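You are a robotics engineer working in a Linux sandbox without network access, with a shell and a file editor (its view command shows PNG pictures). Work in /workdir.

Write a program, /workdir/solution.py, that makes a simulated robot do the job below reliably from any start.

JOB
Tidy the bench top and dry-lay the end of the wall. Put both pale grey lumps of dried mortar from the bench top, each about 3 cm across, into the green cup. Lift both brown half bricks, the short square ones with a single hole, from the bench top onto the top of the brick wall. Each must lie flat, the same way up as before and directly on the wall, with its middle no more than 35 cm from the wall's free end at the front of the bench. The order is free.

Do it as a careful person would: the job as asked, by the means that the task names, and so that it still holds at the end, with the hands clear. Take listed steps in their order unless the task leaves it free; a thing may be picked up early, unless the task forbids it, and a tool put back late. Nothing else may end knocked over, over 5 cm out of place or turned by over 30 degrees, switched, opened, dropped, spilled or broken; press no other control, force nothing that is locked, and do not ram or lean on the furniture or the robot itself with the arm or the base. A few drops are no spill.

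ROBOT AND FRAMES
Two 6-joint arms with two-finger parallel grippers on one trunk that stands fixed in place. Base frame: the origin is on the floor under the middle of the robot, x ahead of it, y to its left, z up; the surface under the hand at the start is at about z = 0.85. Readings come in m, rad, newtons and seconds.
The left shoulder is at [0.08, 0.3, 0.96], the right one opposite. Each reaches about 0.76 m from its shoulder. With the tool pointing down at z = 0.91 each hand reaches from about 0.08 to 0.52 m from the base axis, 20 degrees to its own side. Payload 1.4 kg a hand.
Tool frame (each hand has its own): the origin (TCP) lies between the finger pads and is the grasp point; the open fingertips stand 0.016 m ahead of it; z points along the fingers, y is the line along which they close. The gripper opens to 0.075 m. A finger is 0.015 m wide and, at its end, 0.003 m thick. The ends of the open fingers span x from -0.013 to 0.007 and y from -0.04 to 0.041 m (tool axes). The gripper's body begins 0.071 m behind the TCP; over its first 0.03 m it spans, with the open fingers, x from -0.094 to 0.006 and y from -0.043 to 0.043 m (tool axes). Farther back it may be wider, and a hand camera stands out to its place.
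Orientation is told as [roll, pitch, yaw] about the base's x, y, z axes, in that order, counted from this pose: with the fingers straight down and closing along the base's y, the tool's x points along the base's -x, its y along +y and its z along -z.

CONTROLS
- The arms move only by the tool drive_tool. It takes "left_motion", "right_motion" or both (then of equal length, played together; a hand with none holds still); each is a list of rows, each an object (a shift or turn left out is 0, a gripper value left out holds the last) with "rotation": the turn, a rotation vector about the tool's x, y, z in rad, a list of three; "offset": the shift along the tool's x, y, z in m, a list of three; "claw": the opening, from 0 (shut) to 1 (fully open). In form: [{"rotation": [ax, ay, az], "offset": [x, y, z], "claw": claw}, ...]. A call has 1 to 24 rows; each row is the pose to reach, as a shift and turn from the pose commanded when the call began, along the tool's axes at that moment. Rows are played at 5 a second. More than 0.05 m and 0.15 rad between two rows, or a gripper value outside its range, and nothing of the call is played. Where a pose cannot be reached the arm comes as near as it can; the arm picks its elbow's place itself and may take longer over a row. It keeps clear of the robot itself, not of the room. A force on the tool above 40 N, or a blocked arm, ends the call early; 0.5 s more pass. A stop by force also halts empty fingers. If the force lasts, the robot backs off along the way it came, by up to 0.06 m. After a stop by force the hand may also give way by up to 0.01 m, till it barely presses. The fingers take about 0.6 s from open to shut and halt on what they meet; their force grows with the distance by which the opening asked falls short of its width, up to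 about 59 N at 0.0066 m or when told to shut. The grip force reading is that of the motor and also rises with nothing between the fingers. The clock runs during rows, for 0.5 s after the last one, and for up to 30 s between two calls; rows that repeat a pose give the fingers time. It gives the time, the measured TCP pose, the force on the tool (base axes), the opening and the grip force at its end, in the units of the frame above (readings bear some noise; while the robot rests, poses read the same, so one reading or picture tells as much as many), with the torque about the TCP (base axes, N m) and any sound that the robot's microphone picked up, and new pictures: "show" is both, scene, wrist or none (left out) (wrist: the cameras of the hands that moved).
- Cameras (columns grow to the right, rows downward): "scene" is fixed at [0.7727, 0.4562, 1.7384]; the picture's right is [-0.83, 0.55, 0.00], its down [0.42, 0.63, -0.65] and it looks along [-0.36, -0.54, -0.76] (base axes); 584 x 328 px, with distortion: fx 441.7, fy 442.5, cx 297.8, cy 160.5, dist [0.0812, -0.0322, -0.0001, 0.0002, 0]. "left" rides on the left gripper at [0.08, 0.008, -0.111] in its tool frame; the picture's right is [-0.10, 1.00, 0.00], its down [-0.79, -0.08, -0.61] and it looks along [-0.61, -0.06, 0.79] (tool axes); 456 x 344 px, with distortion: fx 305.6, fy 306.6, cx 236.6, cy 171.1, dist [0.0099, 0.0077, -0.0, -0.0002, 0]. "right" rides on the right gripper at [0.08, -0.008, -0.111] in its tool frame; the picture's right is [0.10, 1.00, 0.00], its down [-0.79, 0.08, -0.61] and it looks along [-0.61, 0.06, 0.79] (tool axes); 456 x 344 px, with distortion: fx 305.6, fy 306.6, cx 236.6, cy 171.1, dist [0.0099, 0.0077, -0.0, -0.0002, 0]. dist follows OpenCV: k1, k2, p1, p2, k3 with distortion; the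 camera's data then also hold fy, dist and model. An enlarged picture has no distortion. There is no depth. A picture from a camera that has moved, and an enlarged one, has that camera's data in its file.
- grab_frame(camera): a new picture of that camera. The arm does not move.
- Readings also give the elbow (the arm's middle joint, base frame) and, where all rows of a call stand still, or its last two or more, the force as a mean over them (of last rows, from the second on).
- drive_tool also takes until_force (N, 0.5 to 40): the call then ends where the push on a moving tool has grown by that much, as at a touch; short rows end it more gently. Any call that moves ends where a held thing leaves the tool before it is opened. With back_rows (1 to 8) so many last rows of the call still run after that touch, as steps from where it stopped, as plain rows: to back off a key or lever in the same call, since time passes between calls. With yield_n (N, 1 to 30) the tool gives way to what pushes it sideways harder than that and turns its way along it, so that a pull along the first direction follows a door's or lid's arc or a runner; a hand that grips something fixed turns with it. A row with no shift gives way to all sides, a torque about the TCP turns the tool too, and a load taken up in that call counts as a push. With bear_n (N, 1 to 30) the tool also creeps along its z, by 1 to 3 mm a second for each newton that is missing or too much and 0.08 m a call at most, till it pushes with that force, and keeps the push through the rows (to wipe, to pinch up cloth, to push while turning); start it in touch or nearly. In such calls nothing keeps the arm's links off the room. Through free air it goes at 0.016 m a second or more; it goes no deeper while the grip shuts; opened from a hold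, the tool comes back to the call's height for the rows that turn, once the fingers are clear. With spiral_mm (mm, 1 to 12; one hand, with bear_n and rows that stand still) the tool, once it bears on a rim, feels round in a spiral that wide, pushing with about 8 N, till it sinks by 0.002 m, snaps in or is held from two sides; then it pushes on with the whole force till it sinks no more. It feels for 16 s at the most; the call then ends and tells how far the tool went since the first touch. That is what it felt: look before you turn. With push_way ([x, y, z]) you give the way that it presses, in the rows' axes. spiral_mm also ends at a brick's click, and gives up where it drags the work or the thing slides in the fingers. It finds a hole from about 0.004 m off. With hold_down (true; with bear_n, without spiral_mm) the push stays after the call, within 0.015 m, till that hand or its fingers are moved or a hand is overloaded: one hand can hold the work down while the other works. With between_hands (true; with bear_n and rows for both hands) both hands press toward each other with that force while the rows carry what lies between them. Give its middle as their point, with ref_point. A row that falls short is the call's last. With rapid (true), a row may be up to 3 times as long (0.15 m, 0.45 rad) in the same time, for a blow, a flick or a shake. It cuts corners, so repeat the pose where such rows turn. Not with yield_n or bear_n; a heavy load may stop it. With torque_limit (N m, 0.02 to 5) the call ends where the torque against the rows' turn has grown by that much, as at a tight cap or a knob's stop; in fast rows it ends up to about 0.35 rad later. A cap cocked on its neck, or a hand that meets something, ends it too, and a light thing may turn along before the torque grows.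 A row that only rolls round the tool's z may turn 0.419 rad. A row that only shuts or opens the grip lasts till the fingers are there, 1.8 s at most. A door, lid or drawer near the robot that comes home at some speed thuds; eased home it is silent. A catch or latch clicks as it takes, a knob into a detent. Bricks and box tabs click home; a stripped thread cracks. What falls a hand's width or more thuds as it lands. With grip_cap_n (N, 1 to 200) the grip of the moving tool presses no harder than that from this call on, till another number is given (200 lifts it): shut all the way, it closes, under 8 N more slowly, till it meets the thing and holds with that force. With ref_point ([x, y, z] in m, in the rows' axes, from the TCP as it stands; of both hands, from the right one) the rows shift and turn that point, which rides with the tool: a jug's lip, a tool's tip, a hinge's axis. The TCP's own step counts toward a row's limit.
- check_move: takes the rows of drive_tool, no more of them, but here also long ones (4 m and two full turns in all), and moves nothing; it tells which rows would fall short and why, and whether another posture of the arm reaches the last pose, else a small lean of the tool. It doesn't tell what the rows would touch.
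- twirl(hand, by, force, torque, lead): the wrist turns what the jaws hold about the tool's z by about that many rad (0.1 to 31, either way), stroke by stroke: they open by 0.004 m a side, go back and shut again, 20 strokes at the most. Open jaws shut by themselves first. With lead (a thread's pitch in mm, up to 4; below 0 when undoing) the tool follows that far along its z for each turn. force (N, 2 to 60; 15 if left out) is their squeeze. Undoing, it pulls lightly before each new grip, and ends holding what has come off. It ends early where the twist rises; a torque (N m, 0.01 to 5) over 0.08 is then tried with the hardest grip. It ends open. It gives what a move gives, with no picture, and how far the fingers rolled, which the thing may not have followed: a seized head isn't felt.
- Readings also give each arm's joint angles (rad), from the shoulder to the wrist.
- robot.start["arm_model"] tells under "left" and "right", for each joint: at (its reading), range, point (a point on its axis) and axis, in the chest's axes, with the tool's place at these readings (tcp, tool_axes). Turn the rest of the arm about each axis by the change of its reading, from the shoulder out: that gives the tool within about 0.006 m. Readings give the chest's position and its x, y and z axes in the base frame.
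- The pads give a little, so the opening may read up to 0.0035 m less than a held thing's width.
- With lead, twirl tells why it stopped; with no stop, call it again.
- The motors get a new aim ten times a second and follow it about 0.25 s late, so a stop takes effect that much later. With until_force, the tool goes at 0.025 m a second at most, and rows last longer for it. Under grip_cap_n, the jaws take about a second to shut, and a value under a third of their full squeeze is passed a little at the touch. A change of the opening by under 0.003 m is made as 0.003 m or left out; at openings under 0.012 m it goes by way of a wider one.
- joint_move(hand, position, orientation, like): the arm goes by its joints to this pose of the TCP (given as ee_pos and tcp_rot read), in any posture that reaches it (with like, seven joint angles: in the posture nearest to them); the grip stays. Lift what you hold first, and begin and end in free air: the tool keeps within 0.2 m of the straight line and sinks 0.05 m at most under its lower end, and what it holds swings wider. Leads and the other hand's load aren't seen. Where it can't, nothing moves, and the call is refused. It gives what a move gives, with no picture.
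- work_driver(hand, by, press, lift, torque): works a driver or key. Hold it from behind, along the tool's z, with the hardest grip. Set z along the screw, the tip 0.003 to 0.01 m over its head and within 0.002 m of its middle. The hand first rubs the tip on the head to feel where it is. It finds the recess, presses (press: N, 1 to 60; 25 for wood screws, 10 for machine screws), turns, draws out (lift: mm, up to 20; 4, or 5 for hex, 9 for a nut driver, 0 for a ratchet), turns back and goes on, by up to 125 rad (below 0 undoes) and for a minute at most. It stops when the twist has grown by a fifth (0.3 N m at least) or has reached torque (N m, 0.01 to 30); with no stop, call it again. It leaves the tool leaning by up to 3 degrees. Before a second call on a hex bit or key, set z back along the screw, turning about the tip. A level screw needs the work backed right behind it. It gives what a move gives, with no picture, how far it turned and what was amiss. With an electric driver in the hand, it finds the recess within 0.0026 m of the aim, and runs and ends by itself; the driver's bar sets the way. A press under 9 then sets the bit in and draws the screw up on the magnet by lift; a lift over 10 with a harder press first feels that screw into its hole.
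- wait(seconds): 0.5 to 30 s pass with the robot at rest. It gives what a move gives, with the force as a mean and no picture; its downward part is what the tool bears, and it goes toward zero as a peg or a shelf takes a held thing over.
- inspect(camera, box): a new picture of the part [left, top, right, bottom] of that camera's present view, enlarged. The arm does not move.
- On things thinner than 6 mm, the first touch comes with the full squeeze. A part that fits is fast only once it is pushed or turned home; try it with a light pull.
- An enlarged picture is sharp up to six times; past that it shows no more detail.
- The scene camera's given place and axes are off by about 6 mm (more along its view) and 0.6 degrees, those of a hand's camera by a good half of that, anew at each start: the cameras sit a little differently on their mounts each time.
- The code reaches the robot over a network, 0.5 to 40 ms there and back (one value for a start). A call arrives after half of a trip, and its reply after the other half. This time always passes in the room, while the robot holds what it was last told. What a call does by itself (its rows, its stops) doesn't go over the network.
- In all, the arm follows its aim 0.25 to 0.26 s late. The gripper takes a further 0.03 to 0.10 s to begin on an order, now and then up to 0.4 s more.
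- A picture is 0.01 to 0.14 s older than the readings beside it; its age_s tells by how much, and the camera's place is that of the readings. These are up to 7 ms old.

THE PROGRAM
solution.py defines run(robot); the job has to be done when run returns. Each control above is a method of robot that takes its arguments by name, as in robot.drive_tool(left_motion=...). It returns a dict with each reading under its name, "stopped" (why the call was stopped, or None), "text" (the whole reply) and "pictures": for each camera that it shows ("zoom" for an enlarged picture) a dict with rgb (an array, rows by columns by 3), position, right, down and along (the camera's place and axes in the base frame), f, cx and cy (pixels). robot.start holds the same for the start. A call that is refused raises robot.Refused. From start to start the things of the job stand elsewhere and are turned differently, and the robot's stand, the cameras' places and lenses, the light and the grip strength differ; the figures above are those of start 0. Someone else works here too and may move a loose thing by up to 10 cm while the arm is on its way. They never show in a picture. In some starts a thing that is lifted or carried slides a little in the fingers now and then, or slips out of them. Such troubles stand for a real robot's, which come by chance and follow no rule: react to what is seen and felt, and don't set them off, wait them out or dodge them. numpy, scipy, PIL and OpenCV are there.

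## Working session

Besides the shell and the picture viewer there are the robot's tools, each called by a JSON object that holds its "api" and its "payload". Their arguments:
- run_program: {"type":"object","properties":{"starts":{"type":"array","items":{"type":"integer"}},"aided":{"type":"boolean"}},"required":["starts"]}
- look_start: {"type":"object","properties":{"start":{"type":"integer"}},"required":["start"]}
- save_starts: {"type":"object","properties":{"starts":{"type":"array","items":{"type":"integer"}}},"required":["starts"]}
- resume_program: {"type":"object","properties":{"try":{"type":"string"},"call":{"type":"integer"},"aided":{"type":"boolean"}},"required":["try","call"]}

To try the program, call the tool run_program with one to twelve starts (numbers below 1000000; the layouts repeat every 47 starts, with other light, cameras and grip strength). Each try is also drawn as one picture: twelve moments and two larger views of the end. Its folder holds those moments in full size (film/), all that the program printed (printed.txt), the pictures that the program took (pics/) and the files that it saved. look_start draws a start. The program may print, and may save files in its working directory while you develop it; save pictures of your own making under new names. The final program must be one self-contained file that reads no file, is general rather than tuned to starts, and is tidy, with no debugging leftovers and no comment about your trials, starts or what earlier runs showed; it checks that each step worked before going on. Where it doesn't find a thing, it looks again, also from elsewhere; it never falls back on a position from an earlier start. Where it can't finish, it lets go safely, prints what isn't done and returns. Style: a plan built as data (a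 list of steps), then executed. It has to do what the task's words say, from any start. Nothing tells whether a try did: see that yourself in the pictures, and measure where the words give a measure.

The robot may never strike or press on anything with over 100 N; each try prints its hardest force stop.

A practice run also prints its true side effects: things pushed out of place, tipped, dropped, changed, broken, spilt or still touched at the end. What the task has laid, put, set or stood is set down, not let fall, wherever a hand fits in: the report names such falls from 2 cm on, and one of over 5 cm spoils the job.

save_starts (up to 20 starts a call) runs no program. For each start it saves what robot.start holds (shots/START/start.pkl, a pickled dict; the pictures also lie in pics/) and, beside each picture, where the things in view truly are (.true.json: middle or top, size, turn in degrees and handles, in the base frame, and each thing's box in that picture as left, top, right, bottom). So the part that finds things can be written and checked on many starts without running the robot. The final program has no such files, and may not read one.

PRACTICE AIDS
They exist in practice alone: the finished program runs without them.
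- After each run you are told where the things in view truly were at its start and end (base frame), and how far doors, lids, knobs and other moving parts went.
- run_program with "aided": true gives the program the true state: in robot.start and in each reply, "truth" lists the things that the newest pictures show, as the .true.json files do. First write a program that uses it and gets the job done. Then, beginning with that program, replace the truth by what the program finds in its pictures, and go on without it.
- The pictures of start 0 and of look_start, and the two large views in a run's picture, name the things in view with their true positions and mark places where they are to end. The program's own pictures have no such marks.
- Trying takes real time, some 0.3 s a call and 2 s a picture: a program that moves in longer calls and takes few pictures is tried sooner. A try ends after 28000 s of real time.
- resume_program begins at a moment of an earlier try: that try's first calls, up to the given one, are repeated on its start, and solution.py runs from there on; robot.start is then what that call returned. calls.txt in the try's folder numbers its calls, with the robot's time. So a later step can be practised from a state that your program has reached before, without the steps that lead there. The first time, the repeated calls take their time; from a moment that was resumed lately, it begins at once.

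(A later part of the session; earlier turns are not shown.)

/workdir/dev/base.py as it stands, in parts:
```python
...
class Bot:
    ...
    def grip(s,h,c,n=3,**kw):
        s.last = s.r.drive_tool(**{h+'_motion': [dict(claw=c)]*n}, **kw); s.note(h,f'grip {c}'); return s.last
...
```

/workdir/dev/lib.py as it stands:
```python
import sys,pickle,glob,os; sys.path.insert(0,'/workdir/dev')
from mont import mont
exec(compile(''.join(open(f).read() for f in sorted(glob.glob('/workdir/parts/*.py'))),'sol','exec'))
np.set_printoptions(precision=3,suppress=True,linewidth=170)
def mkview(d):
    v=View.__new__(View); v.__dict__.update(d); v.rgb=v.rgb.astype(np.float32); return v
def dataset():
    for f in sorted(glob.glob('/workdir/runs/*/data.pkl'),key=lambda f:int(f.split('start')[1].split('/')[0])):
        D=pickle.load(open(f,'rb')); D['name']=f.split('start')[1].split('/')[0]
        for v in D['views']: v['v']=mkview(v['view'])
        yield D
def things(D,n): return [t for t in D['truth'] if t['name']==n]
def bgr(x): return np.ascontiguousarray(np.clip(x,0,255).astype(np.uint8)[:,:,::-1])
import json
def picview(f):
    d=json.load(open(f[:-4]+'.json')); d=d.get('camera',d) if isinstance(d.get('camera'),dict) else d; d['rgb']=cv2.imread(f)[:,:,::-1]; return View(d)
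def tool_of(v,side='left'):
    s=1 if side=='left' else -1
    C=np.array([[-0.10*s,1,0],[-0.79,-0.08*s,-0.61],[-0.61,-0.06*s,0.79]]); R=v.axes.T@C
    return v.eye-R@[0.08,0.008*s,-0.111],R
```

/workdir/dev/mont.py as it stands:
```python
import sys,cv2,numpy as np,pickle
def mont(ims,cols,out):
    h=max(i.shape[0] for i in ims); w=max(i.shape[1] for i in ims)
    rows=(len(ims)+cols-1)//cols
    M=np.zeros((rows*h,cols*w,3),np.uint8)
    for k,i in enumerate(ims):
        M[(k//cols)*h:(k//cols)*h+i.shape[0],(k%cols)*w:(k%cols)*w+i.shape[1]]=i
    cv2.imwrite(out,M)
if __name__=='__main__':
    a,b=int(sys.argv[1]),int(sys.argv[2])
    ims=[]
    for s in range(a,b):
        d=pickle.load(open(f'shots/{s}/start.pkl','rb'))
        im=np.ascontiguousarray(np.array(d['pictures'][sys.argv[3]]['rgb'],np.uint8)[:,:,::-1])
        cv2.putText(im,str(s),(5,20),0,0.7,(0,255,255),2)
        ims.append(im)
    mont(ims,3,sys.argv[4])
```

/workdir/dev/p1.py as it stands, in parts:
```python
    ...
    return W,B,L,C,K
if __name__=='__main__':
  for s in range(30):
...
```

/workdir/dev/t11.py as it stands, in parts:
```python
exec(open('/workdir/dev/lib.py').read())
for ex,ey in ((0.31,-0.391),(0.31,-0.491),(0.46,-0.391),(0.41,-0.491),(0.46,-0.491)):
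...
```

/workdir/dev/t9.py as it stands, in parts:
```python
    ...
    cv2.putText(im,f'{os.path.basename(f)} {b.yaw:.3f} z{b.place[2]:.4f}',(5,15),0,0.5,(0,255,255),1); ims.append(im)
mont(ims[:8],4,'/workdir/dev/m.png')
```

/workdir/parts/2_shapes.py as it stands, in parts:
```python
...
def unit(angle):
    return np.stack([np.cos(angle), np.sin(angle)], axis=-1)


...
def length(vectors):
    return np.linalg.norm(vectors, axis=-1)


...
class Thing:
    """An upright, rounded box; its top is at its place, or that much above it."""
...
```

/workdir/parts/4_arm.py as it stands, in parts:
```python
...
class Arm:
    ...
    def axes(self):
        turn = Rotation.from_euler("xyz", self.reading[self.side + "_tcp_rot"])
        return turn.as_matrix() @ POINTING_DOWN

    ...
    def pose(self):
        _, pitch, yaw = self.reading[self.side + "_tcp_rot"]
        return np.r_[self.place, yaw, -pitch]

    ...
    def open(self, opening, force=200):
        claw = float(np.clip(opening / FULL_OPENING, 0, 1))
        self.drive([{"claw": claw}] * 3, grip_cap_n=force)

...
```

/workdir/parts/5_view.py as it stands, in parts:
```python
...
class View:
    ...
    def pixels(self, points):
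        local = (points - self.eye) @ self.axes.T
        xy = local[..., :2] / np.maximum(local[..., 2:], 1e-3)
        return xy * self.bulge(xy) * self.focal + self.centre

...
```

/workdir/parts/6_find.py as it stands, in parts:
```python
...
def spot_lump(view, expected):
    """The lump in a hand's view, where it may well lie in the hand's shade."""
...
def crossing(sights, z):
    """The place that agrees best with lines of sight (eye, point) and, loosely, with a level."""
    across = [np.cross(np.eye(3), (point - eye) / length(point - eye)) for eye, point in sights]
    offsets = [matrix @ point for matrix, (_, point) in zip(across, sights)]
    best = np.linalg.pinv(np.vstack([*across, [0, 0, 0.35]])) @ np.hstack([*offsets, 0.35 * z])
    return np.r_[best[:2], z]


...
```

```bash
cd /workdir; cat > dev/g1.py <<'E'
import glob,sys,collections
R=[]
for f in glob.glob(f'/workdir/runs/{sys.argv[1]}_*/grip.txt'):
    for l in open(f):
        w=l.split(); R.append(dict(s=f.split('start')[1].split('/')[0],size=w[0],rel=abs(float(w[2]))//30*30,lean=w[6],fw=w[8],F=w[10],ok=w[11]=='ok',other='other' in l,l=l.strip()))
for k in (('s',),('size',),('rel',),('lean',),('fw',),('F',),('F','fw')):
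    c=collections.defaultdict(list)
    for r in R:
        if not r['other']: c[tuple(r[x] for x in k)].append(r['ok'])
    print(k,'  '.join(f"{'/'.join(map(str,a))}:{len(b)-sum(b)}of{len(b)}" for a,b in sorted(c.items())))
for r in R:
    if not r['ok']: print(r['s'],r['l'])
E
python3 dev/g1.py 017; tail -14 runs/017_start26/notes.txt | cut -c1-220
```

```text
('s',) 1:5of13  10:10of27  14:10of28  19:8of27  21:5of24  25:9of20  26:1of1  3:5of21  48:3of27  72:5of24
('size',) 0.027:46of149  0.034:15of63
('rel',) 0.0:23of78  30.0:26of85  60.0:12of48  90.0:0of1
('lean',) 0.15:8of31  0.3:6of42  0.45:17of44  0.6:20of69  0.75:10of26
('fw',) -0.002:22of66  0.002:12of71  0.006:27of75
('F',) 20.0:16of74  3.0:28of67  7.0:17of71
('F', 'fw') 20.0/-0.002:3of17  20.0/0.002:2of24  20.0/0.006:11of33  3.0/-0.002:13of25  3.0/0.002:6of19  3.0/0.006:9of23  7.0/-0.002:6of24  7.0/0.002:4of28  7.0/0.006:7of19
10 0.027 rel 40 tilt0 0 lean 0.6 fw 0.006 F 7.0 FAIL closed [-7. -6.]
10 0.027 rel 14 tilt0 0 lean 0.6 fw 0.006 F 7.0 FAIL closed [-10.  -7.]
10 0.027 rel 16 tilt0 0 lean 0.6 fw -0.002 F 3.0 FAIL closed [  7. -11.]
10 0.027 rel -16 tilt0 0 lean 0.3 fw -0.002 F 3.0 FAIL closed [0. 0.]
10 0.027 rel -2 tilt0 0 lean 0.45 fw -0.002 F 3.0 FAIL other:the_left_hand_has_lost_what_it_held lifted [-1. -7.]
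10 0.027 rel -15 tilt0 0 lean 0.45 fw 0.006 F 3.0 FAIL closed [-7. -9.]
10 0.027 rel -18 tilt0 0 lean 0.45 fw 0.006 F 7.0 FAIL left [-15.  -9.]
10 0.027 rel -2 tilt0 0 lean 0.75 fw 0.002 F 7.0 FAIL closed [-6. -1.]
10 0.027 rel 27 tilt0 0 lean 0.75 fw 0.006 F 20.0 FAIL closed [-4. -4.]
10 0.034 rel -9 tilt0 0 lean 0.45 fw 0.006 F 20.0 FAIL closed [-24. -23.]
10 0.034 rel -46 tilt0 0 lean 0.6 fw 0.006 F 7.0 FAIL closed [-10. -10.]
48 0.027 rel -30 tilt0 0 lean 0.75 fw 0.006 F 7.0 FAIL left lifted [-23. -39.]
48 0.027 rel 15 tilt0 150 lean 0.3 fw 0.006 F 7.0 FAIL closed [-26.  -9.]
48 0.034 rel 78 tilt0 0 lean 0.3 fw 0.006 F 3.0 FAIL other:the_left_hand_has_lost_what_it_held lifted [ 3. -4.]
48 0.034 rel 53 tilt0 0 lean 0.45 fw 0.002 F 7.0 FAIL left lifted [ 20. -18.]
25 0.027 rel -38 tilt0 0 lean 0.75 fw 0.006 F 20.0 FAIL left [-10.   2.]
25 0.027 rel -42 tilt0 0 lean 0.45 fw -0.002 F 3.0 FAIL left [ 0. -3.]
25 0.027 rel -39 tilt0 0 lean 0.6 fw -0.002 F 3.0 FAIL left [ 1. -1.]
25 0.027 rel -2 tilt0 0 lean 0.6 fw -0.002 F 20.0 FAIL left [14. -3.]
25 0.027 rel -35 tilt0 0 lean 0.6 fw -0.002 F 3.0 FAIL left [ 1. -3.]
25 0.027 rel -37 tilt0 0 lean 0.75 fw -0.002 F 3.0 FAIL left [ 1. -2.]
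25 0.027 rel -23 tilt0 0 lean 0.45 fw -0.002 F 7.0 FAIL left [ 0. -2.]
25 0.027 rel 0 tilt0 0 lean 0.6 fw -0.002 F 7.0 FAIL other:the_lump_is_not_between_the_fingers [0. 0.]
25 0.027 rel -18 tilt0 0 lean 0.45 fw 0.002 F 3.0 FAIL left [ 0. -1.]
25 0.027 rel -12 tilt0 0 lean 0.45 fw -0.002 F 3.0 FAIL left lifted [16. 54.]
25 0.034 rel -49 tilt0 0 lean 0.6 fw 0.006 F 7.0 FAIL other:the_lump_is_not_between_the_fingers [0. 0.]
25 0.034 rel -80 tilt0 0 lean 0.6 fw 0.002 F 7.0 FAIL other:the_lump_is_not_between_the_fingers [0. 0.]
25 0.034 rel -39 tilt0 0 lean 0.6 fw 0.002 F 7.0 FAIL other:the_lump_is_not_between_the_fingers [0. 0.]
25 0.034 rel -61 tilt0 0 lean 0.6 fw 0.002 F 20.0 FAIL other:the_lump_is_not_between_the_fingers [0. 0.]
25 0.034 rel -28 tilt0 0 lean 0.6 fw 0.006 F 20.0 FAIL other:the_lump_is_not_between_the_fingers [0. 0.]
25 0.034 rel -29 tilt0 0 lean 0.6 fw 0.006 F 20.0 FAIL other:the_lump_is_not_between_the_fingers [0. 0.]
25 0.034 rel -37 tilt0 0 lean 0.75 fw 0.006 F 7.0 FAIL other:the_hand's_camera_does_not_show_the_lump [ 3. -1.]
19 0.027 rel 80 tilt0 0 lean 0.15 fw -0.002 F 7.0 FAIL left [18. 11.]
19 0.027 rel 30 tilt0 0 lean 0.3 fw -0.002 F 7.0 FAIL left [2. 2.]
19 0.027 rel -47 tilt0 0 lean 0.45 fw 0.002 F 20.0 FAIL left [-1. -1.]
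19 0.027 rel -32 tilt0 0 lean 0.45 fw -0.002 F 20.0 FAIL left [ 7. -3.]
19 0.027 rel 51 tilt0 0 lean 0.15 fw 0.002 F 7.0 FAIL closed [24.  9.]
19 0.027 rel -71 tilt0 0 lean 0.45 fw 0.006 F 3.0 FAIL left lifted [ 58. -11.]
19 0.027 rel -19 tilt0 150 lean 0.15 fw 0.002 F 3.0 FAIL other:the_left_hand_has_lost_what_it_held lifted [0. 1.]
19 0.027 rel -27 tilt0 150 lean 0.15 fw -0.002 F 3.0 FAIL closed [0. 0.]
19 0.034 rel 42 tilt0 0 lean 0.45 fw -0.002 F 7.0 FAIL left [ 0. -4.]
26 0.034 rel 47 tilt0 0 lean 0.6 fw 0.006 F 20.0 FAIL left [428. 153.]
1 0.027 rel 35 tilt0 0 lean 0.15 fw 0.002 F 3.0 FAIL closed [0. 0.]
1 0.027 rel -64 tilt0 0 lean 0.6 fw 0.002 F 3.0 FAIL left lifted [-31. -58.]
1 0.034 rel 14 tilt0 0 lean 0.6 fw 0.002 F 20.0 FAIL closed [-8. -7.]
1 0.034 rel 11 tilt0 0 lean 0.6 fw 0.006 F 3.0 FAIL closed [-11. -15.]
1 0.034 rel -54 tilt0 0 lean 0.6 fw 0.006 F 20.0 FAIL closed [ -7. -12.]
21 0.027 rel -48 tilt0 0 lean 0.15 fw -0.002 F 3.0 FAIL other:the_left_hand_has_lost_what_it_held lifted [ 3. -7.]
21 0.027 rel 13 tilt0 0 lean 0.6 fw 0.002 F 3.0 FAIL closed [0. 0.]
21 0.027 rel -35 tilt0 0 lean 0.15 fw -0.002 F 3.0 FAIL other:the_left_hand_has_lost_what_it_held lifted [-1. -2.]
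21 0.027 rel -7 tilt0 0 lean 0.45 fw -0.002 F 7.0 FAIL left [9. 0.]
21 0.027 rel -26 tilt0 0 lean 0.15 fw 0.006 F 3.0 FAIL other:the_left_hand_has_lost_what_it_held lifted [-1. -5.]
21 0.027 rel 75 tilt0 0 lean 0.6 fw 0.006 F 3.0 FAIL closed [0. 0.]
21 0.027 rel 46 tilt0 0 lean 0.15 fw -0.002 F 3.0 FAIL closed [0. 0.]
21 0.034 rel 65 tilt0 0 lean 0.6 fw 0.002 F 3.0 FAIL closed [0. 0.]
21 0.034 rel 17 tilt0 0 lean 0.3 fw 0.006 F 3.0 FAIL other:the_left_hand_has_lost_what_it_held lifted [ 0. -3.]
72 0.027 rel 69 tilt0 0 lean 0.45 fw -0.002 F 20.0 FAIL left lifted [ 3. -2.]
72 0.027 rel 83 tilt0 0 lean 0.6 fw -0.002 F 3.0 FAIL other:the_left_hand_has_lost_what_it_held lifted [0. 2.]
72 0.027 rel 65 tilt0 0 lean 0.6 fw 0.006 F 20.0 FAIL closed [-16.   8.]
72 0.027 rel -37 tilt0 0 lean 0.45 fw 0.006 F 3.0 FAIL closed [0. 0.]
72 0.027 rel -50 tilt0 0 lean 0.75 fw 0.006 F 7.0 FAIL closed [-4. -0.]
72 0.027 rel -39 tilt0 0 lean 0.75 fw 0.002 F 3.0 FAIL other:the_left_hand_has_lost_what_it_held lifted [2. 3.]
72 0.027 rel 38 tilt0 0 lean 0.6 fw 0.002 F 3.0 FAIL other:the_lump_is_not_between_the_fingers [0. 0.]
72 0.027 rel 9 tilt0 0 lean 0.75 fw 0.006 F 3.0 FAIL left [-28. -11.]
72 0.034 rel 21 tilt0 0 lean 0.75 fw 0.002 F 20.0 FAIL other:the_hand's_camera_does_not_show_the_lump lifted [0. 0.]
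3 0.027 rel -69 tilt0 0 lean 0.6 fw -0.002 F 7.0 FAIL left lifted [-6. -0.]
3 0.027 rel 51 tilt0 0 lean 0.15 fw 0.006 F 20.0 FAIL left [-12.   1.]
3 0.027 rel -52 tilt0 0 lean 0.6 fw -0.002 F 3.0 FAIL closed [0. 0.]
3 0.034 rel 16 tilt0 0 lean 0.75 fw 0.002 F 3.0 FAIL left lifted [-14.   1.]
3 0.034 rel -2 tilt0 0 lean 0.6 fw 0.006 F 20.0 FAIL left [-10.   5.]
14 0.027 rel -32 tilt0 0 lean 0.45 fw 0.006 F 20.0 FAIL closed [-13. -14.]
14 0.027 rel -32 tilt0 0 lean 0.3 fw 0.006 F 3.0 FAIL closed [0. 0.]
14 0.027 rel -13 tilt0 0 lean 0.6 fw -0.002 F 3.0 FAIL closed [0. 0.]
14 0.027 rel 73 tilt0 0 lean 0.75 fw 0.006 F 20.0 FAIL closed [-15. -14.]
14 0.027 rel 55 tilt0 0 lean 0.75 fw 0.002 F 7.0 FAIL closed [-16.  -3.]
14 0.027 rel 77 tilt0 0 lean 0.45 fw 0.006 F 3.0 FAIL closed [0. 0.]
14 0.034 rel 89 tilt0 0 lean 0.3 fw 0.006 F 20.0 FAIL left lifted [-21.   1.]
14 0.034 rel -36 tilt0 0 lean 0.15 fw -0.002 F 3.0 FAIL closed [0. 0.]
14 0.034 rel -6 tilt0 0 lean 0.15 fw -0.002 F 3.0 FAIL closed [0. 0.]
14 0.034 rel 60 tilt0 0 lean 0.3 fw 0.006 F 3.0 FAIL left [-29.   6.]
    left 2 goal [ 0.4691  0.0011  0.8665 -0.7053  0.6   ] miss [ 5. -3. 18. -2. 21.] w 0.0619 F [-1.2, 0.1, 1.5]  
    left 2 goal [ 0.4691  0.0011  0.8605 -0.7053  0.6   ] miss [ 5. -3. 18. -2. 20.] w 0.0619 F [-0.4, -0.2, 2.1]  
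    left 2 goal [ 0.4691  0.0011  0.8545 -0.7053  0.6   ] miss [ 4. -3. 18. -2. 22.] w 0.0619 F [-0.3, 0.7, 1.7]  
    left 2 goal [ 0.4691  0.0011  0.8485 -0.7053  0.6   ] miss [ 5. -3. 22. -2. 23.] w 0.0619 F [-1.3, 2.0, 4.7]  
    left 2 goal [ 0.4691  0.0011  0.8425 -0.7053  0.6   ] miss [ 6. -3. 28. -2. 23.] w 0.0619 F [0.2, -0.8, 7.4]  
look [('mortar dropping', [0.471, 0.005, 0.86]), ('mixing cup', [0.509, 0.228, 0.893]), ('mortar dropping', [0.581, 0.128, 0.858]), ('half brick', [0.593, -0.149, 0.878]), ('half brick', [0.613, 0.022, 0.878])]
close -0.0003 [0.4643 0.0064 0.8626] [ 0.471  -0.0009  0.8626] [-3.3877  0.822   0.    ]
    left 2 goal [ 0.4691  0.0011  0.8375 -0.7053  0.6   ] miss [ 6. -3. 32. -4. 25.] w 0.0619 F [-0.1, -0.5, 9.7]  
    left 3 goal [ 0.4691  0.0011  0.8375 -0.7053  0.6   ] miss [11. -8. 33. -7. 72.] w 0.015 F [-5.2, 3.6, 4.7]  
    left 9 goal [ 0.4712 -0.0011  0.9152 -0.7053  0.6   ] miss [ -1.  -0. -31.  -2.  -7.] w 0.0 F [0.4, 0.8, 0.1] stopped in row 6 (left hand): the held thing left the tool; the commanded pose is now the measured one 
    left 3 goal [ 0.4702 -0.0011  0.8843 -0.707   0.593 ] miss [0. 0. 0. 0. 0.] w 0.0623 F [-0.6, -0.8, 1.0]  
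    left 3 goal [ 0.4702 -0.0011  0.92   -0.707   0.593 ] miss [ -2.   1.  -9.   0. -19.] w 0.0623 F [0.2, 0.1, -2.1]  
    left 24 goal [0.2092 0.4086 1.     0.7773 0.2513] miss [ 1.  1.  1.  1. 14.] w 0.0623 F [1.3, -0.1, 1.2]  
    left 5 goal [0.17 0.47 1.   1.   0.2 ] miss [-1. -0. -1.  0.  0.] w 0.0623 F [0.3, -0.9, -0.4]  
```

```bash
cd /workdir; cat > dev/g2.py <<'E'
exec(open('/workdir/dev/lib.py').read())
import re
from multiprocessing import Pool
def nums(s): return np.array([float(x) for x in s.replace(',',' ').split()])
def tips(v,opening):
    p,R=tool_of(v); out=[]
    g=v.rgb.mean(axis=2)
    for sd in (-1,1):
        e=v.pixels(p+R@[0.006,sd*(opening/2+0.0015),0.016]); x0,y0=int(e[0])-22,int(e[1])-22
        w=g[y0:y0+50,x0:x0+45]; lo,hi=np.percentile(w,5),np.percentile(w[:12],50)
        m=(w<lo+0.35*(hi-lo)).astype(np.uint8); n,lab=cv2.connectedComponents(m)
        l=np.bincount(lab[-1][lab[-1]>0]).argmax(); ys,xs=np.nonzero(lab==l); t=ys<=ys.min()+1
        out.append(np.array([xs[t].mean()+x0,ys.min()+y0])-e)
    return np.array(out)
def work(d):
    G=[l.split() for l in open(d+'/grip.txt')]; N=open(d+'/notes.txt').read().split('\n')
    P=sorted(glob.glob(d+'/pics/*_left.png'),key=lambda f:int(os.path.basename(f).split('_')[0]))
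    T=[tool_of(picview(f))[0] for f in P]; j=1; k=0; last=None; out=[]; looks=[]; tp=[]
    for line in N:
        m=re.search(r'left \d+ goal \[(.*?)\] miss \[(.*?)\] w (\S+)',line)
        if m:
            goal=nums(m[1]); pose=goal+nums(m[2])/1000; w=float(m[3])
            if abs(goal[2]-0.92)<1e-6 and looks:
                if last and k<len(G): out.append(dict(last,g=G[k]))
                k+=1; last=None; looks=[]
        if line.startswith('look'):
            while j<len(T) and length(T[j]-pose[:3])>0.002: j+=1
            if j==len(T): break
            looks.append((P[j],pose,w)); j+=1
        if line.startswith('close'):
            a=re.findall(r'\[(.*?)\]',line); last=dict(pic=looks[-1][0],hover=looks[-2][0],pose=pose,w=w,lump=nums(a[0]),tri=nums(a[1]))
    for r in out:
        try: tp.append(tips(picview(r['hover']),r['w']))
        except Exception: pass
    tp=np.array(tp); print(d,len(out),len(G),np.median(tp,0).ravel(),np.std(tp,0).ravel())
    for r in out: r['tp']=np.median(tp,0).mean(0); r['s']=d.split('start')[1]
    return out
if __name__=='__main__':
    R=sum(Pool(8).map(work,[os.path.dirname(f) for f in glob.glob(f'/workdir/runs/{sys.argv[1]}_*/grip.txt')]),[])
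    pickle.dump(R,open(f'/workdir/dev/grip{sys.argv[1]}.pkl','wb'))
E
nproc; python3 dev/g2.py 017
```

```text
2
/workdir/runs/017_start72 28 28 [3.624 1.599 6.067 3.544] [10.14   4.813  5.01   6.727]
/workdir/runs/017_start21 28 28 [2.28  4.596 4.345 3.608] [9.327 4.487 2.862 3.844]
/workdir/runs/017_start26 1 1 [ -4.471  -2.377  19.35  -11.434] [0. 0. 0. 0.]
/workdir/runs/017_start3 21 21 [-0.587  0.624 -1.924  0.583] [5.628 2.207 5.161 5.998]
/workdir/runs/017_start48 28 28 [-2.211 -2.363 -3.254 -1.451] [2.577 0.944 0.328 0.256]
/workdir/runs/017_start25 28 28 [-8.628 -6.387 -5.716 -6.429] [6.417 5.353 3.428 0.591]
/workdir/runs/017_start10 28 28 [-3.03   3.585 -3.409  3.565] [7.961 8.361 2.754 2.283]
/workdir/runs/017_start19 28 28 [-2.242 -3.375  1.801 -4.428] [0.461 0.032 2.886 0.325]
/workdir/runs/017_start1 13 13 [-2.576  2.577 -1.803  1.588] [0.17  0.49  0.186 0.416]
/workdir/runs/017_start14 28 28 [ 5.668 -3.883  5.421 -3.44 ] [5.407 3.5   4.908 0.655]
```

```bash
cd /workdir; cat > dev/g3.py <<'E'
exec(open('/workdir/dev/lib.py').read())
R=pickle.load(open(f'/workdir/dev/grip{sys.argv[1]}.pkl','rb'))
im=np.full((900,1500,3),255,np.uint8)
for r in R:
    g=r['g']; l=' '.join(g)
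    if 'other' in l or ('FAIL' in l and l.endswith('[0. 0.]')): continue
    v=picview(r['pic']); h=picview(r['hover']); p,A=tool_of(v); f=unit(r['pose'][3]); tip=p+A@[0.006,0,0.016]
    try: hl=spot_lump(h,Thing(r['tri'])).place
    except Setback: continue
    def corr(v): 
        p,A=tool_of(v); d=(p+A@[0.006,0,0.016]-v.eye)@v.axes[2]; return -(r['tp']/v.focal*d)@v.axes[:2]
    S=[(h.eye+corr(h),hl+corr(h)),(v.eye+corr(v),r['lump']+corr(v))]
    z=tip[2]+(0.008 if g[0]=='0.027' else 0.010)
    ests=[r['tri'],crossing(S,z),crossing(S[1:],z)]
    col=(0,160,0) if g[11]=='ok' else (0,0,255) if 'lifted' not in l else (255,0,255)
    for i,e in enumerate(ests):
        d=(e-tip)[:2]@f*1000; y=int(r['pose'][4]*1000+np.random.uniform(-40,40))+20; x=int(i*500+200+d*18)
        cv2.circle(im,(x,y),{'3.0':2,'7.0':4,'20.0':6}[g[10]],col,-1 if g[0]=='0.027' else 1)
for i in range(3):
    for d in (-10,-5,0,5,10,15): cv2.line(im,(i*500+200+d*18,0),(i*500+200+d*18,900),(0,0,0) if d==0 else (200,200,200)); cv2.putText(im,str(d),(i*500+200+d*18,15),0,0.5,(0,0,0))
cv2.imwrite('/workdir/dev/m.png',im)
E
python3 dev/g3.py 017
```

```text
(no output)
```

View /workdir/dev/m.png

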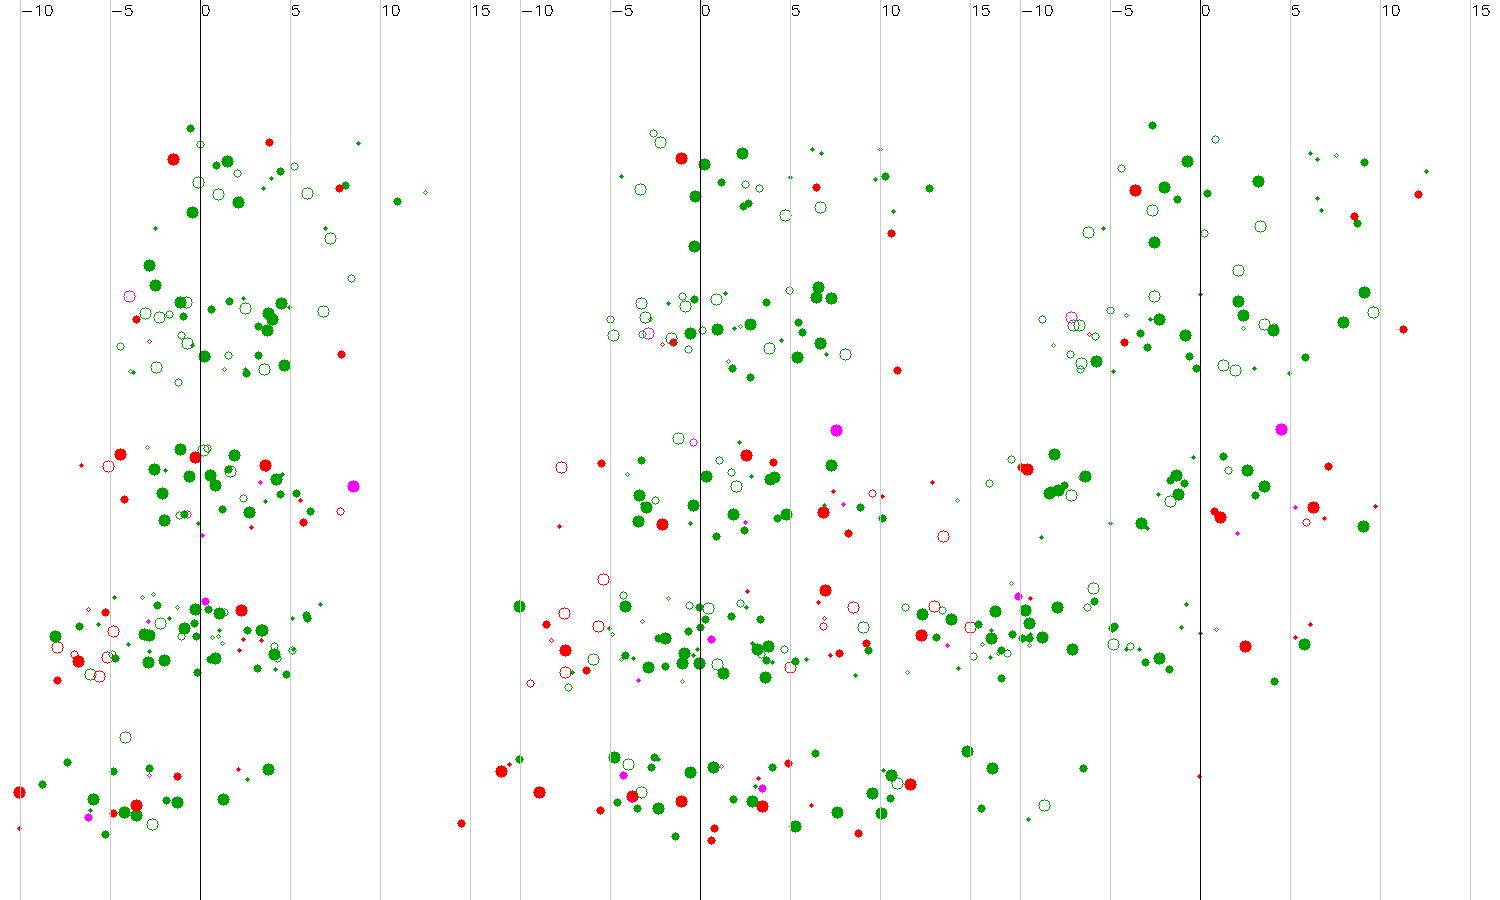

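```bash
cd /workdir && ls . parts dev && wc -l parts/* && cat parts/1_head.py parts/2_shapes.py parts/3_kin.py parts/4_arm.py
```

```text
.:
dev
parts
pics
runs
shots
solution.py
start0

dev:
a1.py
a2.py
a3.py
base.py
build.sh
collect.py
exp_common.py
exp_cup.py
exp_far.py
exp_grip.py
exp_grip2.py
fit_hand.py
g1.py
g2.py
g3.py
grip017.pkl
lib.py
lumps.pkl
m.png
m0.png
m1.png
m2.png
mont.py
mp.py
p1.py
p2.py
p3.py
t1.py
t10.py
t11.py
t2.py
t3.py
t4.py
t5.py
t6.py
t7.py
t8.py
t9.py
tab.py
vis.py
wrap.py

parts:
1_head.py
2_shapes.py
3_kin.py
4_arm.py
5_view.py
6_find.py
7_plan.py
8_job.py
   75 parts/1_head.py
   99 parts/2_shapes.py
   65 parts/3_kin.py
  162 parts/4_arm.py
  100 parts/5_view.py
  308 parts/6_find.py
  182 parts/7_plan.py
  307 parts/8_job.py
 1298 total
"""Lay two half bricks on the end of a wall and put two mortar lumps into a cup.

The scene camera maps the bench, and a hand's camera corrects the aim before each
contact. A half brick is wider than the gripper opens, so the right hand pinches it
between its hole and one side. The left hand sets the lumps down inside the cup.

A pose is (x, y, z, heading, lean): the fingers always close along a level line,
heading turns the hand about the vertical, and lean tips it forward from straight down.
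"""
from collections import namedtuple
from dataclasses import dataclass, replace
from functools import cached_property, partial
from itertools import combinations, product

import cv2
import numpy as np
from scipy.ndimage import gaussian_filter1d, map_coordinates, maximum_filter
from scipy.optimize import differential_evolution, least_squares
from scipy.spatial.transform import Rotation

# The things of the job (m, N).
BENCH_Z = 0.85
BRICK_HALF, BRICK_HEIGHT, BRICK_WEIGHT = 0.046, 0.057, 8.3
BRICK_TOP = BENCH_Z + BRICK_HEIGHT
HOLE_WIDTH = 0.0345
WALL_TOP, LAYING_SPAN = BENCH_Z + 0.044, 0.35
CUP_HEIGHT, CUP_FLOOR = 0.085, 0.007
CUP_RIM_RADIUS, CUP_BORE_RADIUS, CUP_FOOT_RADIUS = 0.0505, 0.047, 0.0395
LUMP_Z, LUMP_RADIUS = BENCH_Z + 0.009, 0.017
WORK_AREA = np.array([[0.24, -0.60], [0.84, 0.46]])

# The robot (m, rad, N m / rad).
SHOULDER = {"left": np.array([0.06, 0.3, 0.96]), "right": np.array([0.06, -0.3, 0.96])}
JOINT_AXES = np.eye(3)[[2, 1, 1, 1, 0, 2]]
LINKS = np.array([[0.02, 0, 0], [0, 0, 0.264], [-0.06, 0, 0.245], [0, 0, 0.0738],
                  [0, 0, 0], [0.044, 0, 0.1666]])
JOINT_LOW = np.array([-2.5, -1.5, 0.45, -1.53, -1.53, -2.05])
JOINT_HIGH = np.array([2.5, 2.0, 3.05, 1.53, 1.53, 2.05])
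STIFFNESS = np.array([80.0, 80.0, 80.0, 10.0, 10.0, 10.0])
FULL_OPENING = 0.075
POINTING_DOWN = np.diag([-1.0, 1.0, -1.0])
PARKED = {"left": np.array([0.17, 0.47, 1.0, 1.0, 0.2]),
          "right": np.array([0.24, -0.28, 1.0, 0.1, 0.2])}
UP = np.array([0.0, 0.0, 1.0, 0.0, 0.0])

CAMERA_MOUNT, CAMERA_SLANT = np.array([0.08, 0.0, -0.111]), 0.66

# How the work is done (m, N).
SLOTS = (0.185, 0.06, 0.305)
PINCH_ASIDE, PINCH_OPENING, PINCH_WIDTHS = 0.03, 0.053, (0.023, 0.038)
LUMP_OPENING, LUMP_SQUEEZE, LUMP_WIDTHS = 0.062, 20, (0.009, 0.040)
HOVER, CARRY_GAP, TRAVEL_Z, EASY_REACH = 0.045, 0.025, 1.0, 0.4
AWKWARD, TRIES, PASSES = 0.4, 5, 1
LOOKOUTS = [("right", (0.30, -0.15, 1.10, 0.4, 0.3)), ("left", (0.30, 0.15, 1.10, -0.3, 0.3)),
            ("right", (0.30, -0.38, 1.10, -0.1, 0.3)), ("left", (0.30, 0.30, 1.10, 0.0, 0.2)),
            ("right", (0.46, -0.18, 1.06, 1.1, 0.35)), ("left", (0.46, 0.30, 1.06, -0.9, 0.35))]

# Pictures.
LIGHT, WARMTH, GREEN = range(3)
CELL = 0.002


DEBUG, NOTES = [], []  # DEV
def note(*a): NOTES.append(" ".join(str(np.round(x, 4)) if isinstance(x, (float, np.ndarray)) else str(x) for x in a))  # DEV
Choice = namedtuple("Choice", "cost route")


class Setback(Exception):
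    """A step did not have the effect that it should have had."""


class Impasse(Setback):
    """A step cannot be done as things stand."""


# ---------------------------------------------------------------- shapes

def unit(angle):
    return np.stack([np.cos(angle), np.sin(angle)], axis=-1)


def frame(angle):
    return unit(angle + np.array([0, np.pi / 2]))


def bearing(vector):
    return np.arctan2(vector[1], vector[0])


def length(vectors):
    return np.linalg.norm(vectors, axis=-1)


def apart(a, b):
    """The distance as seen from above."""
    return length(a[..., :2] - b[..., :2])


def at_level(xy, z):
    return np.concatenate([xy, np.full_like(xy[..., :1], z)], axis=-1)


def in_work_area(point, border=0.0):
    return bool(((WORK_AREA[0] + border < point[:2]) & (point[:2] < WORK_AREA[1] - border)).all())


def past_corner(a, b):
    """The signed distance from a corner, given those from its two faces."""
    return np.hypot(np.maximum(a, 0), np.maximum(b, 0)) + np.minimum(np.maximum(a, b), 0)


AROUND = unit(np.linspace(0, 2 * np.pi, 48, endpoint=False))


@dataclass(frozen=True, eq=False)
class Thing:
    """An upright, rounded box; its top is at its place, or that much above it."""
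    place: np.ndarray
    yaw: float = 0.0
    half: tuple = (0.0, 0.0)
    radius: float = 0.0
    above: float = 0.0

    def side_gap(self, points):
        beyond = abs((points[..., :2] - self.place[:2]) @ frame(self.yaw).T) - self.half
        return past_corner(beyond[..., 0], beyond[..., 1]) - self.radius

    def gap(self, points):
        return past_corner(self.side_gap(points), points[..., 2] - self.place[2] - self.above)

    def moved(self, shift):
        return replace(self, place=self.place + shift)


def half_brick(hole, yaw):
    return Thing(hole, yaw, (BRICK_HALF, BRICK_HALF))


@dataclass(frozen=True, eq=False)
class Wall:
    """The middle of the wall top's free end, and the way that the wall runs from there."""
    end: np.ndarray
    heading: float

    def point(self, along, aside=0.0, up=0.0):
        return self.end + np.r_[[along, aside] @ frame(self.heading), up]

    def locate(self, point):
        """How far along the wall the point is, and how far towards the bench."""
        return frame(self.heading) @ (point[:2] - self.end[:2])

    def obstacles(self):
        """The wall itself, and all that is behind it."""
        return [Thing(self.point(0.5), self.heading, (0.5, BRICK_HALF)),
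                Thing(self.point(0.3, -0.2, 1.0), self.heading, (0.8, 0.11))]

    def has_bench_under(self, point):
        """Whether the point is well within the bench's front edge and the one by the wall."""
        return bool((self.locate(point) > (0.06, 0.17)).all())

    def free_slots(self, obstacles):
        """The half bricks as they could lie on the wall, the best place first."""
        slots = [half_brick(self.point(along, up=BRICK_HEIGHT), self.heading) for along in SLOTS]
        return [slot for slot in slots
                if all(thing.gap(slot.place) > BRICK_HALF + 0.01 for thing in obstacles)]

    def carries(self, brick):
        """Whether the brick lies on the wall's end as it should."""
        along, aside = self.locate(brick.place)
        askew = (brick.yaw - self.heading + np.pi / 4) % (np.pi / 2) - np.pi / 4
        return (0.03 < along < LAYING_SPAN - 0.02 and abs(aside) < 0.025 and abs(askew) < 0.35
                and abs(brick.place[2] - self.end[2] - BRICK_HEIGHT) < 0.025)


# ---------------------------------------------------------------- kinematics

def tool_axes(pose):
    return Rotation.from_euler("ZY", pose[..., 3:5] * [1, -1]).as_matrix() @ POINTING_DOWN


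def solve_joints(side, place, axes):
    """Joint angles for tool poses; beyond the reach the elbow comes out nearly straight."""
    wrist = place - axes @ LINKS[5] - SHOULDER[side]
    swing = np.arctan2(wrist[..., 1], wrist[..., 0])
    local = Rotation.from_rotvec(-swing[..., None] * JOINT_AXES[0]).as_matrix() @ axes
    pitch = np.arctan2(local[..., 0, 2], local[..., 2, 2]) % (2 * np.pi)
    yaw = -np.arcsin(np.clip(local[..., 1, 2], -1, 1))
    roll = np.arctan2(local[..., 1, 0], local[..., 1, 1])
    out = length(wrist[..., :2]) - LINKS[0, 0] - LINKS[3, 2] * np.sin(pitch)
    rise = wrist[..., 2] - LINKS[3, 2] * np.cos(pitch)
    upper, fore = length(LINKS[1:3])
    stretch = (out**2 + rise**2 - upper**2 - fore**2) / (2 * upper * fore)
    bend = np.arccos(np.clip(stretch, -1, 0.98))
    lift = np.arctan2(out, rise) - np.arctan2(fore * np.sin(bend), upper + fore * np.cos(bend))
    elbow = bend - np.arctan2(LINKS[2, 0], LINKS[2, 2])
    return np.stack([swing, lift, elbow, pitch - lift - elbow, yaw, roll], axis=-1)


def joints_at(side, poses):
    return solve_joints(side, poses[..., :3], tool_axes(poses))


def reachable(side, poses, spare=1.0):
    """Which poses the arm reaches; spare keeps room for later corrections."""
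    joints = joints_at(side, poses)
    margin = spare * np.array([0.1, 0.1, 0.28, 0.06, 0.1, 0.1])
    return ((joints > JOINT_LOW + margin) & (joints < JOINT_HIGH - margin)).all(axis=-1)


def follow_chain(side, joints):
    """The tool's place and axes, and how fast each joint raises the tool."""
    place, axes, hinges = SHOULDER[side], np.eye(3), []
    for angle, axis, link in zip(joints, JOINT_AXES, LINKS):
        hinges.append((place, axes @ axis))
        axes = axes @ Rotation.from_rotvec(angle * axis).as_matrix()
        place = place + axes @ link
    return place, axes, np.array([np.cross(axis, place - at)[2] for at, axis in hinges])


def pose_distance(a, b):
    return np.maximum(length((a - b)[..., :3]), 0.3 * length((a - b)[..., 3:]))


def trace(corners, step):
    """Poses along the straight legs between the corners, the first one included."""
    poses = [corners[0]]
    for a, b in zip(corners, corners[1:]):
        poses.extend(np.linspace(a, b, int(pose_distance(a, b) / step) + 2)[1:])
    return np.array(poses)


def risen(side, pose):
    """The pose raised for travel, leaning more or drawn in where the reach asks for it."""
    inward = np.r_[SHOULDER[side][:2] - pose[:2], 0, 0, 0]
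    change = [0, 0, 0, 0, 1.0] if pose[4] < 0.3 else 0.2 * inward / length(inward)
    options = pose + UP * max(TRAVEL_Z - pose[2], 0) + np.outer(np.linspace(0, 1, 41), change)
    return options[np.argmax(reachable(side, options, spare=0.6))]


# ---------------------------------------------------------------- one arm

class Arm:
    """Drives one soft arm: aims above the goal by the sag under a load and trims out the rest."""

    def __init__(self, robot, side):
        self.robot, self.side, self.reading = robot, side, robot.start
        self.load, self.taken_at, self.view = 0.0, None, None
        self.take_stock()

    @property
    def place(self):
        return np.array(self.reading[self.side + "_ee_pos"])

    @property
    def axes(self):
        turn = Rotation.from_euler("xyz", self.reading[self.side + "_tcp_rot"])
        return turn.as_matrix() @ POINTING_DOWN

    @property
    def pose(self):
        _, pitch, yaw = self.reading[self.side + "_tcp_rot"]
        return np.r_[self.place, yaw, -pitch]

    @property
    def opening(self):
        return self.reading[self.side + "_grip_width"]

    def sag(self, joints, load):
        return load * follow_chain(self.side, joints)[2] / STIFFNESS

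    def take_stock(self):
        """Start afresh from where the arm is."""
        joints = solve_joints(self.side, self.place, self.axes)
        self.command = joints + self.sag(joints, self.load)
        self.goal, self.trim = self.pose, np.zeros(6)

    def drive(self, rows, **options):
        self.reading = self.robot.drive_tool(**{self.side + "_motion": rows}, **options)
        note("   ", self.side, len(rows), "goal", self.goal, "miss", ((self.pose - self.goal) * 1000).round(), "w", self.opening, "F", self.reading[self.side + "_wrist_force"], self.reading["stopped"] or "", self.reading.get("sound") or "")  # DEV
        [(note("LEANT", x), print("LEANT", x, self.goal.round(3))) for x in self.reading["text"].split("\n") if "leant" in x]  # DEV
        if self.reading["stopped"]:
            reason = self.reading["stopped"]
            self.reading = self.robot.wait(seconds=1.0)
            if self.opening < 0.008:
                self.load, self.taken_at = 0.0, None
            self.take_stock()
            raise Setback(f"the {self.side} arm was stopped: {reason}")
        if self.taken_at is not None and self.opening < 0.008:
            self.load, self.taken_at = 0.0, None
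            self.take_stock()
            raise Setback(f"the {self.side} hand has lost what it held")

    def play(self, poses, load=None, trim=None):
        """Pass through the poses, one a row, while load and trim change evenly to those given."""
        loads, trims = (np.linspace(now, now if then is None else then, len(poses) + 1)[1:]
                        for now, then in ((self.load, load), (self.trim, trim)))
        commands = trims + [joints + self.sag(joints, weight)
                            for joints, weight in zip(joints_at(self.side, poses), loads)]
        for first in range(0, len(poses), 24):
            origin, start_axes, _ = follow_chain(self.side, self.command)
            rows = []
            for command in commands[first:first + 24]:
                place, axes, _ = follow_chain(self.side, command)
                turn = Rotation.from_matrix(start_axes.T @ axes)
                rows.append({"offset": ((place - origin) @ start_axes).tolist(),
                             "rotation": turn.as_rotvec().tolist()})
            last = first + len(rows) - 1
            self.command, self.goal = commands[last], poses[last]
            self.load, self.trim = loads[last], trims[last]
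            self.drive(rows)

    def move(self, *corners, step=0.025, **changes):
        poses = trace([self.goal, *corners], step)
        self.play(np.vstack([poses[1:], poses[-1]]), **changes)

    def travel(self, pose):
        """Go to the pose, over the top of everything unless it is close by."""
        if pose_distance(self.goal, pose) < 0.025:
            self.move(pose, step=0.012)
        else:
            self.move(risen(self.side, self.goal), risen(self.side, pose), pose, trim=np.zeros(6))

    def bear(self, load):
        """Take up a load or hand it over to its support, without moving."""
        if load != self.load:
            self.play(np.tile(self.goal, (8, 1)), load)

    def settle(self, within=0.002, rounds=6):
        """Trim the command until the tool is at its goal; gives the distance that is left."""
        for _ in range(rounds):
            if length(self.place - self.goal[:3]) < within:
                break
            miss = joints_at(self.side, self.goal) - solve_joints(self.side, self.place, self.axes)
            self.trim = np.clip(self.trim + np.clip(miss, -0.03, 0.03), -0.05, 0.05)
            self.play(np.tile(self.goal, (2, 1)))
        return length(self.place - self.goal[:3])

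    def insert(self, pose):
        """Go down into a hole; a leaning finger enters short of its place, to miss the far rim."""
        trim = self.trim
        for short in 0.006 * np.tan(pose[4]) + np.array([0.0, 0.006, -0.007]):
            entry = pose - np.r_[short * unit(pose[3]), 0, 0, 0]
            self.move(entry + 0.027 * UP, step=0.008, trim=trim)
            self.settle(0.002, rounds=4)
            self.move(entry + 0.002 * UP, pose, step=0.005)
            if self.settle(0.002, rounds=4) < 0.007:
                return
        raise Setback("the finger did not go into the hole")

    def touch_down(self, pose):
        """Lower the fingertips until they rest; gives how far above the pose that is."""
        self.move(pose + 0.008 * UP, step=0.008)
        for _ in range(8):
            before = self.place[2]
            self.move(self.goal - 0.006 * UP)
            if before - self.place[2] < 0.002 and self.place[2] - self.goal[2] > 0.006:
                return self.place[2] - pose[2]
        raise Setback("the fingertips did not meet the bench")

    def open(self, opening, force=200):
        claw = float(np.clip(opening / FULL_OPENING, 0, 1))
        self.drive([{"claw": claw}] * 3, grip_cap_n=force)

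    def take(self, widths, force=200):
        self.open(0.0, force)
        if not widths[0] < self.opening < widths[1]:
            width = self.opening
            self.open(PINCH_OPENING)
            raise Setback(f"the fingers closed to {1000 * width:.0f} mm, which is no proper hold")
        self.taken_at = self.goal

    def let_go(self, opening):
        self.bear(0.0)
        self.taken_at = None
        self.open(opening)

    def put_back(self):
        """Set down whatever is held where it was taken."""
        if self.taken_at is not None:
            self.travel(self.taken_at + CARRY_GAP * UP)
            self.move(self.taken_at - 0.004 * UP, step=0.006)
            self.let_go(PINCH_OPENING)

    def park(self):
        """Rise clear of the bench and fold the arm out of the scene camera's way."""
        parked = PARKED[self.side]
        if pose_distance(self.goal, parked) < 1e-6:
            return
        self.travel(parked)
        turn = Rotation.from_matrix(tool_axes(parked) @ POINTING_DOWN)
        self.reading = self.robot.joint_move(hand=self.side, position=parked[:3].tolist(),
                                             orientation=turn.as_euler("xyz").tolist())
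        self.command, self.trim = joints_at(self.side, parked), np.zeros(6)

    def look(self):
        reply = self.robot.grab_frame(camera=self.side)
        note("look", [(t["name"], t.get("centre")) for t in reply.get("truth", []) if t["name"] in ("half brick", "mortar dropping", "mixing cup")])  # DEV
        self.view = View(reply["pictures"][self.side])
        return self.view
```

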